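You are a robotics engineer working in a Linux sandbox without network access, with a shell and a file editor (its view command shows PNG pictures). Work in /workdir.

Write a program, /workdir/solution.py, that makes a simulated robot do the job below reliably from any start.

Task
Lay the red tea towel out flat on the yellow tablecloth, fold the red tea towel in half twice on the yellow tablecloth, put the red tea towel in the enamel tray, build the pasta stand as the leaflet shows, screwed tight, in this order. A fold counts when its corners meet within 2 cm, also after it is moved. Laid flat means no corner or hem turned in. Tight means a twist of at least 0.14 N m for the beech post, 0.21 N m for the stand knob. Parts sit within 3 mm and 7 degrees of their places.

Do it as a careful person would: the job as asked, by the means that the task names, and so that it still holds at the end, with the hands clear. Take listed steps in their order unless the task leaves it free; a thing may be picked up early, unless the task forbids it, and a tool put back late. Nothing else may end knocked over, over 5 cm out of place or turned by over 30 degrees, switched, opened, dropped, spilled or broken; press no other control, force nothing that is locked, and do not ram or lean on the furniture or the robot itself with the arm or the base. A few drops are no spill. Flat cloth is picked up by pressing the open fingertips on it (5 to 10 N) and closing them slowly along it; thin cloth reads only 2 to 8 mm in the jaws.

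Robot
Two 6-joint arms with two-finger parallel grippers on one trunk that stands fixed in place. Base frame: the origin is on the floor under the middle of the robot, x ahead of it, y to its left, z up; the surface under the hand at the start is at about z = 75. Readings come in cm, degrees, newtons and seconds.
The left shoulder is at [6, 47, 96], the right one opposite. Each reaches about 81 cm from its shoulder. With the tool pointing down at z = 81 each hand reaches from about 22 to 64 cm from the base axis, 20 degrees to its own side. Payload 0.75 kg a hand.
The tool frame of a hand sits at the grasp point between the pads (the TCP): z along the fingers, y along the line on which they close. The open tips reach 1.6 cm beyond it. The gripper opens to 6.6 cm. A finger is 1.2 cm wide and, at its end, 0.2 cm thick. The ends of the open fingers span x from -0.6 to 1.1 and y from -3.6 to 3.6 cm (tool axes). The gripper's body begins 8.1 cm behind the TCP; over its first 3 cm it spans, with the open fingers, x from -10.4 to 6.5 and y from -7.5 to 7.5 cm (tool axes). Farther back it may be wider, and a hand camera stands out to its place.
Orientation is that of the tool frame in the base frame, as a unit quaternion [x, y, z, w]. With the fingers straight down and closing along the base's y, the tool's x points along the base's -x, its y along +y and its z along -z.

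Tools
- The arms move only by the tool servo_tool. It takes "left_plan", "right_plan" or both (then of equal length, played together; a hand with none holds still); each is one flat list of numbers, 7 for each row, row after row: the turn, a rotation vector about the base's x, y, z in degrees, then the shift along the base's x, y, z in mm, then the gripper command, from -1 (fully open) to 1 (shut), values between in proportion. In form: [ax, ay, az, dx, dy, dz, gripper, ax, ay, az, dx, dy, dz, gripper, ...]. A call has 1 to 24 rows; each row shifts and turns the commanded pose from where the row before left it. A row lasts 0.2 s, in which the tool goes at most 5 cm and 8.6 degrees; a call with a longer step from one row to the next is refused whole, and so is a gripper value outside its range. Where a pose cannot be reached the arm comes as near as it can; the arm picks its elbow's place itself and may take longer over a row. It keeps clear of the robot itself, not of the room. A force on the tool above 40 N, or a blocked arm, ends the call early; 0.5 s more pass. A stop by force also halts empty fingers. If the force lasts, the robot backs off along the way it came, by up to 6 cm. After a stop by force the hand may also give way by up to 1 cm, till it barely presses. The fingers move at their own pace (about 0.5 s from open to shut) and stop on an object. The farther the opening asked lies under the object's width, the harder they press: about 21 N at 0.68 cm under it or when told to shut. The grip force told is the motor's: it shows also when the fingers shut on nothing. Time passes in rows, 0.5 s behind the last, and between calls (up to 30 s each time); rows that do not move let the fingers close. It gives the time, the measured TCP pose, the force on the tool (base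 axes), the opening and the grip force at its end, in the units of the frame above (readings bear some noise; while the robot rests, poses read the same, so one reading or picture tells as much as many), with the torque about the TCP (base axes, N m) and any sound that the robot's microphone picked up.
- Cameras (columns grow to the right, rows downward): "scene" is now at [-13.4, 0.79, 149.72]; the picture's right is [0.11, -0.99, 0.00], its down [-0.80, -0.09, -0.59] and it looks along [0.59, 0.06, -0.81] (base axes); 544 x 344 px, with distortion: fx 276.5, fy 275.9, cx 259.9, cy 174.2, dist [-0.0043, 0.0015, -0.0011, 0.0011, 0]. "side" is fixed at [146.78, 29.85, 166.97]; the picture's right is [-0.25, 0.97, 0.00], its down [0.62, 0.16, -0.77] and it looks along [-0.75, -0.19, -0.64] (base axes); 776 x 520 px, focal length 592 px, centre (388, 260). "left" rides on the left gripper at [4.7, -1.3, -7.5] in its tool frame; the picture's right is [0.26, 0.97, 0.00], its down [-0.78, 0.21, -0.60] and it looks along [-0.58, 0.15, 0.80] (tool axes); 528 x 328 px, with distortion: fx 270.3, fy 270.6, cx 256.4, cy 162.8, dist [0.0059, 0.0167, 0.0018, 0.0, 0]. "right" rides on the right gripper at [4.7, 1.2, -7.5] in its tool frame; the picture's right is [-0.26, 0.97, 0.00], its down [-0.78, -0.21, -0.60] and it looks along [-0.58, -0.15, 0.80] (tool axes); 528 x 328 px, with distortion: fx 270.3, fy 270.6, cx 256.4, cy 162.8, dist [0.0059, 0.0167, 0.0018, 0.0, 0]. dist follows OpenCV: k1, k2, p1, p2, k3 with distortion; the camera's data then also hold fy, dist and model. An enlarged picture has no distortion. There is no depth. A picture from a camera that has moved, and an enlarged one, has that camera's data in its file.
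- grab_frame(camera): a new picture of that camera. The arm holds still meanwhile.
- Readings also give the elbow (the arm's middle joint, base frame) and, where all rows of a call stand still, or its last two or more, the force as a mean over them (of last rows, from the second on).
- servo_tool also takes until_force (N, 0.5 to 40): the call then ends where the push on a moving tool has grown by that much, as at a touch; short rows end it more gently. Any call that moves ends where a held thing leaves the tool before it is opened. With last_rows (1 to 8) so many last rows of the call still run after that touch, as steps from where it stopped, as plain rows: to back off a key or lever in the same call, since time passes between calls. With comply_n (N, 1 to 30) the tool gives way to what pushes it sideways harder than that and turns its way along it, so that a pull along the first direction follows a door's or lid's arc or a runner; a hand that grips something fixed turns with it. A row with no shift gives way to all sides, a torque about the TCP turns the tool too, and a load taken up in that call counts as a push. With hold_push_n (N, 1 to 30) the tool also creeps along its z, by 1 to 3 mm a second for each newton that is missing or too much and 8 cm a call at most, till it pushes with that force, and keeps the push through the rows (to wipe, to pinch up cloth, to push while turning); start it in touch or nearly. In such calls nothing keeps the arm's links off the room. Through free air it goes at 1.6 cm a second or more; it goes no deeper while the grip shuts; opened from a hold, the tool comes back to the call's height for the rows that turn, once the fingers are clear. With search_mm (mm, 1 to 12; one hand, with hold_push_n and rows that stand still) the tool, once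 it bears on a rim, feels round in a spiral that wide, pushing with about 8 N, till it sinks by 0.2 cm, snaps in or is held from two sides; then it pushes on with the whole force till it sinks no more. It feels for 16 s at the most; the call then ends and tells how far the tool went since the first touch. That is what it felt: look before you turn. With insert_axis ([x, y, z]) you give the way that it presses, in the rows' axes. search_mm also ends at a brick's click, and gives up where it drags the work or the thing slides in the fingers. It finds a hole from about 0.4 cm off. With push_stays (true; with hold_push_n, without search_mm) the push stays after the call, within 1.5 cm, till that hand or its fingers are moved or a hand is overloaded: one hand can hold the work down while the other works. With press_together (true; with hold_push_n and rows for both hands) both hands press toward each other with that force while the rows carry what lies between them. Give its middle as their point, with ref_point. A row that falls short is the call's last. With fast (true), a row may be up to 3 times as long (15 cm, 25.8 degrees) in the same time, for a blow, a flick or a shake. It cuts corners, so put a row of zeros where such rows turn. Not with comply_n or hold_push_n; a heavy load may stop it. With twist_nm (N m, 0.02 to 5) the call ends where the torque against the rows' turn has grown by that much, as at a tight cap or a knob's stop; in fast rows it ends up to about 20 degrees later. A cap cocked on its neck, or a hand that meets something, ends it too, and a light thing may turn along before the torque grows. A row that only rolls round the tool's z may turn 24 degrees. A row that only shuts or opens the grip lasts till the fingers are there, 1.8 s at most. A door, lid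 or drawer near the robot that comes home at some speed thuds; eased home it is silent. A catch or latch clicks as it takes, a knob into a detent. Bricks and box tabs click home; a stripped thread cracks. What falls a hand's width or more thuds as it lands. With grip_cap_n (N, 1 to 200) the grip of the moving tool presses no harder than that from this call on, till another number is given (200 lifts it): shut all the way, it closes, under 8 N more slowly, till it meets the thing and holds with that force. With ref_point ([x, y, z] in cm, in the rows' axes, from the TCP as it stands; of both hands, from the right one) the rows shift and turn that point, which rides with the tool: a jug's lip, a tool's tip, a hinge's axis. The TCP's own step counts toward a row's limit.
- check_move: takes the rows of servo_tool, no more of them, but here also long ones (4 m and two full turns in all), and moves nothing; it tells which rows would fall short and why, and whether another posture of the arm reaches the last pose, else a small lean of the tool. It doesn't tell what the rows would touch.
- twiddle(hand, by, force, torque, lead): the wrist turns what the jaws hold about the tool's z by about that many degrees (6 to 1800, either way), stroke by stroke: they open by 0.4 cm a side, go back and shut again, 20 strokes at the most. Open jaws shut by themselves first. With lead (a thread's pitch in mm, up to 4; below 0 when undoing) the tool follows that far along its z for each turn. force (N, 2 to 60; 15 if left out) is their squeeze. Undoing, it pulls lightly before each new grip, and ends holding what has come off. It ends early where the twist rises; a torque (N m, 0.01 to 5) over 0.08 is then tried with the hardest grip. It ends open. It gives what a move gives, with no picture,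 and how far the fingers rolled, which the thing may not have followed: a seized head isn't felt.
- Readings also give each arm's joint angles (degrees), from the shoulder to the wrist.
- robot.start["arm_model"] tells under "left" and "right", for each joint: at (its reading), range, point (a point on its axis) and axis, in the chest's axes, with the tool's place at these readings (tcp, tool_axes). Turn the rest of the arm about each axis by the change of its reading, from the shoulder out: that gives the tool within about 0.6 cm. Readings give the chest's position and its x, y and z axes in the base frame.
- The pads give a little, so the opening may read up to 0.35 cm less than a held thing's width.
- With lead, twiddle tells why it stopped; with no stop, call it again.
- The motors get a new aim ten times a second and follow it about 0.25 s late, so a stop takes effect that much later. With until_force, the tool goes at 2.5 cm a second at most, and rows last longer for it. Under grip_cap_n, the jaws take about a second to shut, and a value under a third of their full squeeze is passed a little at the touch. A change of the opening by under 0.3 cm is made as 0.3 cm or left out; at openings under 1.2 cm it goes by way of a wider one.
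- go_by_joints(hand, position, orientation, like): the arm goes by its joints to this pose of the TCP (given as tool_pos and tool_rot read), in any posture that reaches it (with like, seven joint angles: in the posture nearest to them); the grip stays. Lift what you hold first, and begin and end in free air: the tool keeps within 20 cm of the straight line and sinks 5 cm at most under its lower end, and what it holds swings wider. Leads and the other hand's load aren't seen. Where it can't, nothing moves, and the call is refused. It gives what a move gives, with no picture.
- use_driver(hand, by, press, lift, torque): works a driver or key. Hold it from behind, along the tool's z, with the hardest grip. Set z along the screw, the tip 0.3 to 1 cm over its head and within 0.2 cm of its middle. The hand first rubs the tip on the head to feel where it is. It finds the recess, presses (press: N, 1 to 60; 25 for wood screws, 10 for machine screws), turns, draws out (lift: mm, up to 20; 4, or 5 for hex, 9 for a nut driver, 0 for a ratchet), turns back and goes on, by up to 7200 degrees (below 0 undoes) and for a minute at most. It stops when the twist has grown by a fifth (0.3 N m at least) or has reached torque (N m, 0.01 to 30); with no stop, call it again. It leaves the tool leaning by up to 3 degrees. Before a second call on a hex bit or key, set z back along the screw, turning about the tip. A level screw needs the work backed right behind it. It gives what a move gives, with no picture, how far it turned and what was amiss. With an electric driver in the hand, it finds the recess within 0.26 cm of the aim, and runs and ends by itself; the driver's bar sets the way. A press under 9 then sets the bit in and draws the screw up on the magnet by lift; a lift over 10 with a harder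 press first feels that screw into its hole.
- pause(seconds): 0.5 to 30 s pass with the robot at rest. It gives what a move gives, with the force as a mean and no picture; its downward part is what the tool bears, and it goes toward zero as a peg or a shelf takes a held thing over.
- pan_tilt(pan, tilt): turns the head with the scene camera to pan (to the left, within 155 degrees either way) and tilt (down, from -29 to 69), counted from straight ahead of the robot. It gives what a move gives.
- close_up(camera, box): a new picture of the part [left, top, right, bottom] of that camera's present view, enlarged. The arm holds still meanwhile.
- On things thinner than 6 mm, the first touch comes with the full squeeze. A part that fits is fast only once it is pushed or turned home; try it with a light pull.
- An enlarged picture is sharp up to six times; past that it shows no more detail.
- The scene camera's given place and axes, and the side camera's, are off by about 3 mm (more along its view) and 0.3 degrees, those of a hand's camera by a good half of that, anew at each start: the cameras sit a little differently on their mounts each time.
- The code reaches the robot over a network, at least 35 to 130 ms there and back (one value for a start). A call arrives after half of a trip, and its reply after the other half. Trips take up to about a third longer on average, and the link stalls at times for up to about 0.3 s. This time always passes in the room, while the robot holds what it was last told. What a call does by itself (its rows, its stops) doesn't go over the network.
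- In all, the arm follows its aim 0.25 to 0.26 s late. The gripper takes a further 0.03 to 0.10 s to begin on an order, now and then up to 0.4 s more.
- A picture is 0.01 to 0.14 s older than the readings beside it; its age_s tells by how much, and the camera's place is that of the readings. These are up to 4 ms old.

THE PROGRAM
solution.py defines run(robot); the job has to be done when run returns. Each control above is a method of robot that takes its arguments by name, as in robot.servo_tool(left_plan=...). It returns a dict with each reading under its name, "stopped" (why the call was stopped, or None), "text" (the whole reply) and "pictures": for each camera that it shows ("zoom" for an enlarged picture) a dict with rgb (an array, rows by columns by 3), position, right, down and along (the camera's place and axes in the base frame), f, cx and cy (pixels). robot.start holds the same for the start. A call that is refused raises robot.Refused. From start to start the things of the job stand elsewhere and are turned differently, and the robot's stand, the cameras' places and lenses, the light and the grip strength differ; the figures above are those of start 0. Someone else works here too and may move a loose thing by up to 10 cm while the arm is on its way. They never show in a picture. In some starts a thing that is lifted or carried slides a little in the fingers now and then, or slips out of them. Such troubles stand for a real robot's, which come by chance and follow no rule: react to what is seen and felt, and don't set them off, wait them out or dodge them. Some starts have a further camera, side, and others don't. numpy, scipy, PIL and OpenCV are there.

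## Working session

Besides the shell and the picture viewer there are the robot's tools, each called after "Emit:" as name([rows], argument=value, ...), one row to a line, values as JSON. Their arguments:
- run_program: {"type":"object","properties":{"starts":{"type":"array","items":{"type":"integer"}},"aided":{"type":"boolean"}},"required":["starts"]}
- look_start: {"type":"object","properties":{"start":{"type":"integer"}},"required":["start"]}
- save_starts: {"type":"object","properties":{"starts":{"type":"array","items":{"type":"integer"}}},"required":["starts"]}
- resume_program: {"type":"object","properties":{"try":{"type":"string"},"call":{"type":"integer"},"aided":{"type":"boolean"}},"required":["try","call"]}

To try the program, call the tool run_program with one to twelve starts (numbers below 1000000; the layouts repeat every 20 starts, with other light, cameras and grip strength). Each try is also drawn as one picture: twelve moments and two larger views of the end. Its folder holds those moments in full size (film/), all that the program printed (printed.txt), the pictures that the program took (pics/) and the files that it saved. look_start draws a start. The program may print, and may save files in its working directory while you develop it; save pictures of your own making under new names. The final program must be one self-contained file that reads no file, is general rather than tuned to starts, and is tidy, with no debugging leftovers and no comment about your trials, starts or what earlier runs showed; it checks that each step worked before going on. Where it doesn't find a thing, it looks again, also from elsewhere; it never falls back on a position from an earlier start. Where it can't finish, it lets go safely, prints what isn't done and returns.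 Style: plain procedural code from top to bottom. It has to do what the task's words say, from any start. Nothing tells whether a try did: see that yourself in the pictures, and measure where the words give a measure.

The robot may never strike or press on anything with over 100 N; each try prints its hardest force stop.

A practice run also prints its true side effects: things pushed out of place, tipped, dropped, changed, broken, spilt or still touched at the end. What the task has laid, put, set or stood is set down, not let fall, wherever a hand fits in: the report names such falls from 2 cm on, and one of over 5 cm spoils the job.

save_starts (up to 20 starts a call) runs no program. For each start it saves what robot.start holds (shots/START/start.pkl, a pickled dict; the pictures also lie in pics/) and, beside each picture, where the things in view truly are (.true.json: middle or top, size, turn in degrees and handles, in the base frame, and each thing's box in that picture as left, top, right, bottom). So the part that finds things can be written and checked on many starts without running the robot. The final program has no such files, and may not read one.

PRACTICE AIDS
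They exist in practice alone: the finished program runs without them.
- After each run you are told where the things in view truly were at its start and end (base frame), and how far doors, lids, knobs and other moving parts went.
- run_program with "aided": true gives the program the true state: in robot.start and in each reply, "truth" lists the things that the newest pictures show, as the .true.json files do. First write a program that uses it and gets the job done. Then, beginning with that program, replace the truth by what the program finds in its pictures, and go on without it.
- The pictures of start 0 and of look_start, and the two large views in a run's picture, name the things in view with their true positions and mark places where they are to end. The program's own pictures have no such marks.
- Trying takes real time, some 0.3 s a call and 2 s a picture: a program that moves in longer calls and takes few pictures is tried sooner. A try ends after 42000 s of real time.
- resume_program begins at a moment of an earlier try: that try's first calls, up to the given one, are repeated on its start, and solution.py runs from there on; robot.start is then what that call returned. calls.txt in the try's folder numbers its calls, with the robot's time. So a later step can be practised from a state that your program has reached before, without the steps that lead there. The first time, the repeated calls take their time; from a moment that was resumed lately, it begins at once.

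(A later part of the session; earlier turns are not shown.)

View /workdir/tmp/m.png

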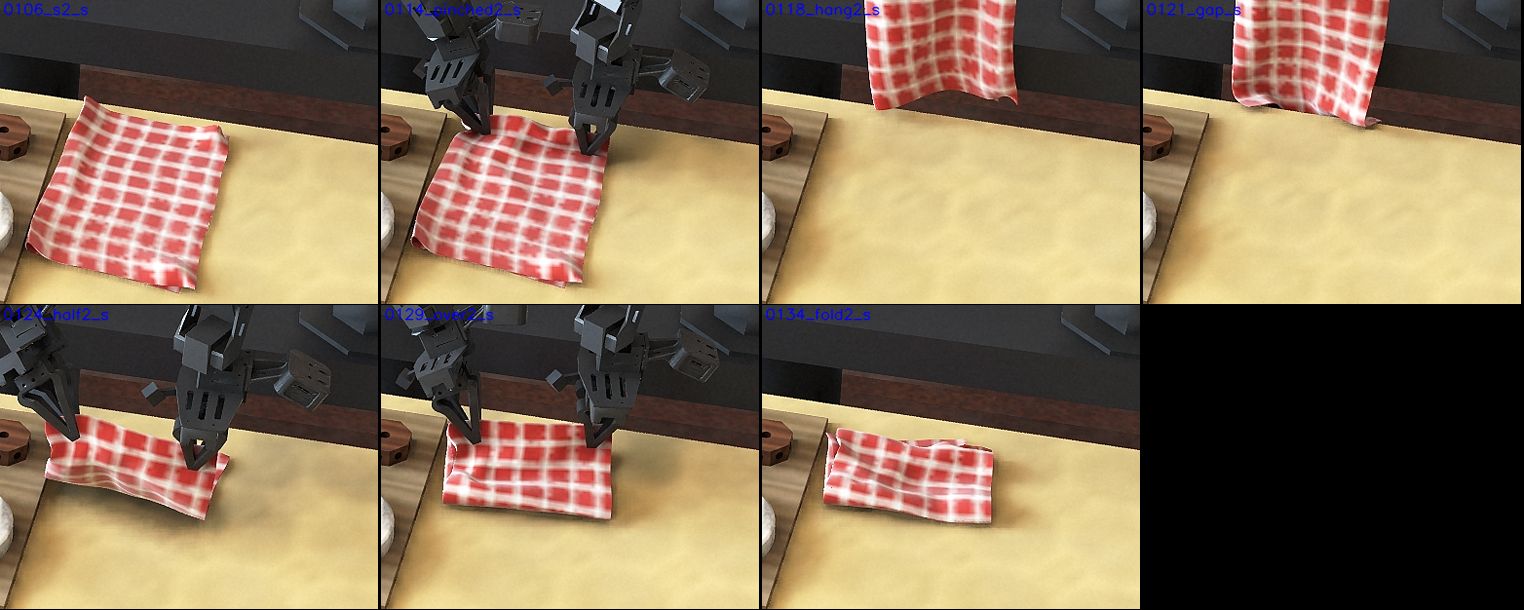

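```bash
cd /workdir && ls src tmp | head -100 && wc -l src/*.py && cat mk.sh build.py
```

```text
src:
_e.py
cloth.py
core.py
dev.py
e1.py
e10.py
e11.py
e12.py
e13.py
e14.py
e15.py
e16.py
e17.py
e18.py
e19.py
e2.py
e20.py
e3.py
e4.py
e5.py
e6.py
e7.py
e8.py
e9.py
exp1.py
exp2.py
parts.py
towel.py
vision.py
x.py

tmp:
a.png
b.png
d1.py
dry.py
err0.pkl
err4.pkl
m.png
mont.py
o.txt
pnp0.py
t1.py
t10.py
t11.py
t12.py
t13.py
t2.py
t3.py
t4.py
t5.py
t6.py
t7.py
t8.py
t9.py
u.py
v.py
z.py
    52 src/_e.py
    98 src/cloth.py
   360 src/core.py
    41 src/dev.py
    34 src/e1.py
    30 src/e10.py
    36 src/e11.py
    31 src/e12.py
    25 src/e13.py
    21 src/e14.py
    37 src/e15.py
    42 src/e16.py
    22 src/e17.py
    49 src/e18.py
    43 src/e19.py
    28 src/e2.py
    27 src/e20.py
    33 src/e3.py
    40 src/e4.py
    71 src/e5.py
    56 src/e6.py
    24 src/e7.py
    23 src/e8.py
    25 src/e9.py
    35 src/exp1.py
    26 src/exp2.py
   213 src/parts.py
   147 src/towel.py
   355 src/vision.py
    25 src/x.py
  2049 total
#!/bin/sh
# mk.sh EXP [cp]: x.py + exp
cat src/x.py src/$1.py > src/_e.py && python3 build.py _e ${2:-runs/011_start0/cp_cal.pkl}
import sys,zlib,base64,pickle
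# build.py exp [checkpoint.pkl]
parts=['core','vision','parts','cloth','towel','stand','main']
import os
s=''.join(open(f'src/{p}.py').read() for p in parts if os.path.exists(f'src/{p}.py'))
if len(sys.argv)>1:
    st=''
    if len(sys.argv)>2:
        raw=open(sys.argv[2],'rb').read();st=base64.b64encode(zlib.compress(raw)).decode();print('call',pickle.loads(raw)['calls'])
    s+=open('src/dev.py').read()+f'STATE={st!r}\n'+open(f'src/{sys.argv[1]}.py').read()
open('solution.py','w').write(s);compile(s,'solution.py','exec')
```

```bash
cd /workdir && cat src/core.py
```

```text
import cv2
import numpy as np
from scipy import fft
from scipy.optimize import least_squares
from scipy.spatial import ConvexHull
from scipy.spatial.transform import Rotation

# Lengths are in cm and angles in degrees, in the base frame as the scene camera sees it.
HANDS = ("left", "right")
JOINTS = [0, 1, 3, 4, 5, 6]
UP = np.array([0.0, 0.0, 1.0])
ORIGIN = np.zeros(3)
LEVEL = np.eye(3)
TABLE = 75.0
OPEN = 6.6
TIP = 1.6
REACH = 59.5  # from the shoulder to the wrist
PLAY = np.array([0.12, 1.05, 0.33, 0.1, 0.12, 0.12])  # how far each joint trails its aim by friction

S = {}  # what is known of the robot and the things


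class Failed(Exception):
    """A step could not be done."""


# ---------------------------------------------------------------- geometry

def vec(*a):
    return np.array(a, float)


def unit(v):
    v = np.asarray(v, float)
    return v / (np.linalg.norm(v, axis=-1, keepdims=True) + 1e-12)


def norm(v):
    return float(np.linalg.norm(v))


def rot(v):
    """Rotation matrix of a rotation vector."""
    return cv2.Rodrigues(np.radians(np.asarray(v, float)))[0]


def rotvec(R):
    return Rotation.from_matrix(R).as_rotvec(degrees=True)


def turn_onto(a, b):
    """The smallest rotation that takes the direction a to b."""
    normal = np.cross(unit(a), unit(b))
    return rot(unit(normal) * angle(a, b))


def angle(a, b):
    return float(np.degrees(np.arccos(np.clip(unit(a) @ unit(b), -1, 1))))


def heading(yaw):
    return vec(np.cos(np.radians(yaw)), np.sin(np.radians(yaw)), 0)


def bearing(v):
    return float(np.degrees(np.arctan2(v[1], v[0])))


def wrap(a, period=360):
    return (a + period / 2) % period - period / 2


def at_height(p, z):
    return vec(p[0], p[1], z)


def apart(a, b):
    """Level distance."""
    return float(np.hypot(a[0] - b[0], a[1] - b[1]))


def tool(yaw, lean=0.0):
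    """Fingers down, the hand camera looking toward yaw, the fingers leaning that way by lean."""
    return rot(yaw * UP) @ rot((0, -lean, 0)) @ np.diag([-1.0, 1.0, -1.0])


# ---------------------------------------------------------------- arm model

def forward(hand, q):
    """Tool position, tool axes and Jacobian at the joint angles q, as the motors tell them."""
    m = S["model"][hand]
    R, t = LEVEL, ORIGIN
    axes, points = [], []
    for a, c, d in zip(m["axis"], m["point"], q - m["at"]):
        axes.append(R @ a)
        points.append(R @ c + t)
        turn = rot(a * d)
        R, t = R @ turn, t + R @ (c - turn @ c)
    p, axes = R @ m["tcp"] + t, np.array(axes)
    return p, R @ m["axes"], np.vstack([np.radians(np.cross(axes, p - np.array(points))).T, axes.T])


def actual(hand, q, errors=None):
    """The same for the real arm: errors holds its joint offsets, its base's shift and tilt, and its sag."""
    e = S["errors"][hand] if errors is None else errors
    upper, fore, wrist = np.sin(np.radians([q[1] + 11, q[1] + q[2], q[1] + q[2] + q[4]]))
    p, R, J = forward(hand, q + e[:6] + vec(0, e[11] * (upper + fore - 1.4) / 2, e[12] * (fore - 1), 0, e[13] * wrist, 0))
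    tilt = rot((e[9], e[10], 0))
    return tilt @ (p - shoulder(hand)) + shoulder(hand) + e[6:9], tilt @ R, J


def shoulder(hand):
    return S["model"][hand]["point"][1]


def inverse(hand, p, R, q, model=actual, stiff=0.3):
    """Joint angles near q for a tool pose, and whether they reach it."""
    low, high = S["model"][hand]["range"].T
    weight = vec(1, 1, 1, stiff, stiff, stiff)
    q = np.array(q, float)
    for _ in range(40):
        p0, R0, J = model(hand, q)
        e = np.r_[p - p0, rotvec(R @ R0.T)] * weight
        if norm(e) < 0.002:
            break
        J = J * weight[:, None]
        step = np.linalg.solve(J.T @ J + 1e-4 * np.eye(6), J.T @ e)
        q = np.clip(q + step * min(1, 20 / (abs(step).max() + 1e-9)), low + 3, high - 3)
    return q, norm(e) < 0.05


def posture(hand, p, R):
    """Joint angles with the elbow up and the wrist bent down for a tool pose, or None."""
    m = S["model"][hand]
    way = bearing(p - 20 * R[:, 2] - shoulder(hand))
    base = m["at"][0] + wrap(way - bearing(m["point"][4] - shoulder(hand))) * np.sign(m["axis"][0][2])
    seeds = [vec(base, 25, 70, 0, 70, roll) for roll in range(-150, 151, 30)]
    q, reached = inverse(hand, p, R, min(seeds, key=lambda s: norm(rotvec(forward(hand, s)[1] @ R.T))))
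    return q if reached and q[2] > 18 and q[4] > 12 and abs(q[3]) < 110 else None


def setup(robot):
    start = robot.start
    S.clear()
    S.update(robot=robot, model={}, errors={}, mount={}, lens={}, q={}, slack={}, grip={}, opening={}, force={}, sights={})
    origin, axes = vec(*start["chest position"]), np.array(start["chest axes"], float).T
    for hand in HANDS:
        m = start["arm_model"][hand]
        S["model"][hand] = dict(
            at=vec(*m["at"])[JOINTS], range=np.array(m["range"])[JOINTS],
            point=np.array(m["point"])[JOINTS] @ axes.T + origin, axis=unit(np.array(m["axis"])[JOINTS] @ axes.T),
            tcp=axes @ m["tcp"] + origin, axes=Rotation.from_matrix(axes @ np.array(m["tool_axes"]).T).as_matrix())
        S["errors"][hand], S["slack"][hand], S["sights"][hand] = np.zeros(14), np.zeros(6), []
        S["grip"][hand] = start[hand + "_opening"]
    note(start)


def note(reply):
    """Keeps the readings of a reply; the joint angles are sharpened by the finer tool readings."""
    for hand in HANDS:
        if hand + "_tool_pos" in reply:
            q = vec(*reply[hand + "_joint angles"])[JOINTS]
            p, R, J = forward(hand, q)
            e = np.r_[reply[hand + "_tool_pos"] - p, rotvec(Rotation.from_quat(reply[hand + "_tool_rot"]).as_matrix() @ R.T)]
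            weight = vec(5, 5, 5, 1, 1, 1)
            J = J * weight[:, None]
            S["q"][hand] = q + np.linalg.solve(J.T @ J + np.eye(6), J.T @ (e * weight))
            S["opening"][hand] = reply[hand + "_opening"]
            S["force"][hand] = vec(*reply.get(hand + "_mean force", reply[hand + "_contact_force"]))
            S["reply"] = reply
    return reply


def call(name, **args):
    return note(getattr(S["robot"], name)(**args))


def pose(hand):
    return actual(hand, S["q"][hand])[:2]


# ---------------------------------------------------------------- moving

def row(a, b, opening, share=1.0):
    """A row of servo_tool that goes that share of the way from the aim a to the aim b."""
    turn, shift = rotvec(b[1] @ a[1].T), 10 * (b[0] - a[0])
    return [float(v) for v in (*turn * share, *shift * share, np.clip(1 - 2 * opening / OPEN, -1, 1))]


def still(openings):
    """Rows in which only the fingers move."""
    return sum((row((ORIGIN, LEVEL), (ORIGIN, LEVEL), opening) for opening in openings), [])


def follow(ways, openings=None, rest=1, free=True, **options):
    """Takes the arms along ways, {hand: [joint angles, ...]}, in step, leading each joint by its friction.

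    With free false, what an arm falls short of its way is remembered as the push that it keeps up.
    """
    S["grip"].update(openings or {})
    targets, plans, size = {}, {hand: [] for hand in ways}, 3 if options.get("fast") else 1
    for hand, way in ways.items():
        q, slack = S["q"][hand], S["slack"][hand]
        targets[hand] = [q + slack]
        for k, step in enumerate(way):
            slack = np.clip(np.clip(slack, -PLAY, PLAY) + PLAY * (step - q) / 0.03, -PLAY, PLAY)
            targets[hand] += [q + slack] * (k == 0) + [step + slack]
            q = step
    aims = {hand: [forward(hand, q) for q in qs] for hand, qs in targets.items()}
    if all(abs(qs[1] - qs[0]).max() < 0.5 for qs in targets.values()):
        aims = {hand: poses[:1] + poses[2:] for hand, poses in aims.items()}
    for k in range(1, min(map(len, aims.values()))):
        whole = [row(poses[k - 1], poses[k], 0) for poses in aims.values()]
        n = int(max(max(norm(r[:3]) / 8.4, norm(r[3:6]) / 49) for r in whole) / size) + 1
        for hand, poses in aims.items():
            plans[hand] += row(poses[k - 1], poses[k], S["grip"][hand], 1 / n) * n
    plans = {hand + "_plan": rows + still([S["grip"][hand]] * rest) for hand, rows in plans.items()}
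    for first in range(0, min(map(len, plans.values())), 24 * 7):
        reply = call("servo_tool", **{name: rows[first:first + 24 * 7] for name, rows in plans.items()}, **options)
        if reply["stopped"]:
            break
    for hand in ways:
        slack = targets[hand][-1] - S["q"][hand]
        S["slack"][hand] = np.zeros(6) if reply["stopped"] else np.clip(slack, -PLAY, PLAY) if free else slack
    return reply


def lines(paths, step=3.0):
    """Joint angles along straight lines from where the tools are through their poses, {hand: [(p, R), ...]}, in step."""
    paths = {hand: [pose(hand), *poses] for hand, poses in paths.items()}
    ways = {hand: [S["q"][hand]] for hand in paths}
    for leg in range(1, min(map(len, paths.values()))):
        legs = {hand: (*path[leg - 1], path[leg][0] - path[leg - 1][0], rotvec(path[leg][1] @ path[leg - 1][1].T)) for hand, path in paths.items()}
        n = int(max(max(norm(by) / step, norm(turn) / min(max(7.5, 1.6 * step), 4 * step)) for _, _, by, turn in legs.values())) + 1
        for hand, (p, R, by, turn) in legs.items():
            for k in range(1, n + 1):
                q, reached = inverse(hand, p + by * k / n, rot(turn * k / n) @ R, ways[hand][-1])
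                if not reached and norm(actual(hand, q)[0] - p - by * k / n) > 0.7:
                    raise Failed(f"the {hand} arm does not reach {np.round(p + by).tolist()}")
                ways[hand].append(q)
    return {hand: way[1:] for hand, way in ways.items()}


def carry(paths, step=2.5, least=0.08, **options):
    """Takes what the hands hold along their paths, and tells whether they still hold it."""
    ways = lines(paths, step)
    for _ in range(4):
        stopped = follow(ways, **options)["stopped"]
        if not stopped or min(S["opening"][hand] for hand in ways) < least:
            break
        done = int(np.argmin(sum(np.linalg.norm(np.array(way) - S["q"][hand], axis=1) for hand, way in ways.items())))
        ways = {hand: way[min(done + 1, len(way) - 1):] for hand, way in ways.items()}
    return min(S["opening"][hand] for hand in ways) >= least


def straight(hand, poses, step=3.0):
    return lines({hand: poses}, step)[hand]


def move(hand, p, R=None, step=3.0, opening=None, **options):
    R = pose(hand)[1] if R is None else R
    return follow({hand: straight(hand, [(np.array(p, float), R)], step)}, None if opening is None else {hand: opening}, **options)


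def shift(hand, by, **options):
    return move(hand, pose(hand)[0] + by, **options)


def drawn_in(hand, p, R):
    """The point p, drawn level toward the shoulder as far as it takes to reach it."""
    arm = p - 20 * R[:, 2] - shoulder(hand)
    room = np.sqrt(REACH ** 2 - arm[2] ** 2)
    return p - at_height(arm, 0) * max(0, 1 - room / apart(arm, ORIGIN))


def column(hand, q, height, step):
    """Joint angles that take the tool straight up from where it is at q to height."""
    p, R, _ = actual(hand, q)
    way = [q]
    for z in np.linspace(p[2], height, int(max(height - p[2], 0) / step + 0.9) + 1)[1:]:
        way.append(inverse(hand, drawn_in(hand, at_height(p, z), R), R, way[-1])[0])
    return way


def route(hand, p, R, height, step):
    """Joint angles that take the tool up to height, across by the joints, and down to the pose."""
    goal = posture(hand, np.array(p, float), R)
    if goal is None:
        raise Failed(f"the {hand} arm does not reach {np.round(p).tolist()}")
    way, down = column(hand, S["q"][hand], height, step), column(hand, goal, height, step)[::-1]
    q0, a, b = way[-1], actual(hand, way[-1])[0], actual(hand, down[0])[0]
    n = int(max(1.2 * norm(b - a) / step, abs(down[0] - q0).max() / (2 * step))) + 1
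    for k in range(1, n + 1):
        q = q0 + (down[0] - q0) * k / n
        here, axes, _ = actual(hand, q)
        way.append(inverse(hand, at_height(here, max(here[2], a[2] + (b[2] - a[2]) * k / n)), axes, q)[0])
    return way[1:] + down[1:]


def together(ways, openings=None, **options):
    """Follows ways of unequal length."""
    n = max(map(len, ways.values()))
    return follow({hand: way + way[-1:] * (n - len(way)) for hand, way in ways.items()}, openings, **options)


def travel(goals, height=0.0, step=4.5, opening=None, **options):
    """Takes the tools through free air, at height or above, to their poses, {hand: (p, R)}."""
    openings = None if opening is None else dict.fromkeys(goals, opening)
    return together({hand: route(hand, p, R, height, step) for hand, (p, R) in goals.items()}, openings, **options)


def rise(hands, height, step=4.0, **options):
    return together({hand: column(hand, S["q"][hand], height, step) for hand in hands}, **options)


def settle(hand, p, R, within=0.06, point=ORIGIN, tries=6):
    """Brings the tool, and most exactly its point (tool axes), to the pose against the joints' friction."""
    for _ in range(tries):
        here, axes, J = actual(hand, S["q"][hand])
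        off, turned = p + R @ point - here - axes @ point, rotvec(R @ axes.T)
        if norm(off) < within and norm(turned) < 0.35 + 3 * within:
            return True
        if norm(off) > 0.6 or norm(turned) > 1.5:
            move(hand, p, R, step=0.8)
            continue
        J = np.vstack([J[:3] + np.radians(np.cross(J[3:].T, axes @ point)).T, 0.09 * J[3:]])
        wanted, best = np.r_[off, 0.09 * turned], None
        for choice in range(1, 64):
            used = np.array([choice >> j & 1 for j in range(6)], bool)
            step = np.zeros(6)
            step[used] = np.linalg.lstsq(J[:, used], wanted, rcond=None)[0]
            jumps = np.maximum(0.14 - abs(step), 0) * used * np.linalg.norm(J, axis=0)
            cost = norm(J @ step - wanted) ** 2 + jumps @ jumps + 1e-4 * used.sum()
            if best is None or cost < best[0]:
                best = cost, step
        follow({hand: [S["q"][hand] + best[1]]})
    return False


def reach(goals, within=0.4, step=3.0, **options):
    """Moves straight to the poses, {hand: (p, R)}, and moves on if the soft joints leave a tool short of its pose."""
    for _ in range(3):
        reply = follow(lines({hand: [goal] for hand, goal in goals.items()}, step), **options)
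        goals = {hand: goal for hand, goal in goals.items() if norm(pose(hand)[0] - goal[0]) > within}
        if reply["stopped"] or not goals:
            break
    return reply


def pushed(hand, way):
    """Notes that the joints are loaded by a push of the tool along way."""
    torque = actual(hand, S["q"][hand])[2][:3].T @ unit(way)
    S["slack"][hand] = PLAY * np.clip(torque / 0.1, -1, 1)


def grip(hand, opening, **options):
    """Moves only the fingers, and returns the opening that they reach."""
    S["grip"][hand] = opening
    call("servo_tool", **{hand + "_plan": still([opening] * 2)}, **options)
    return S["opening"][hand]
```

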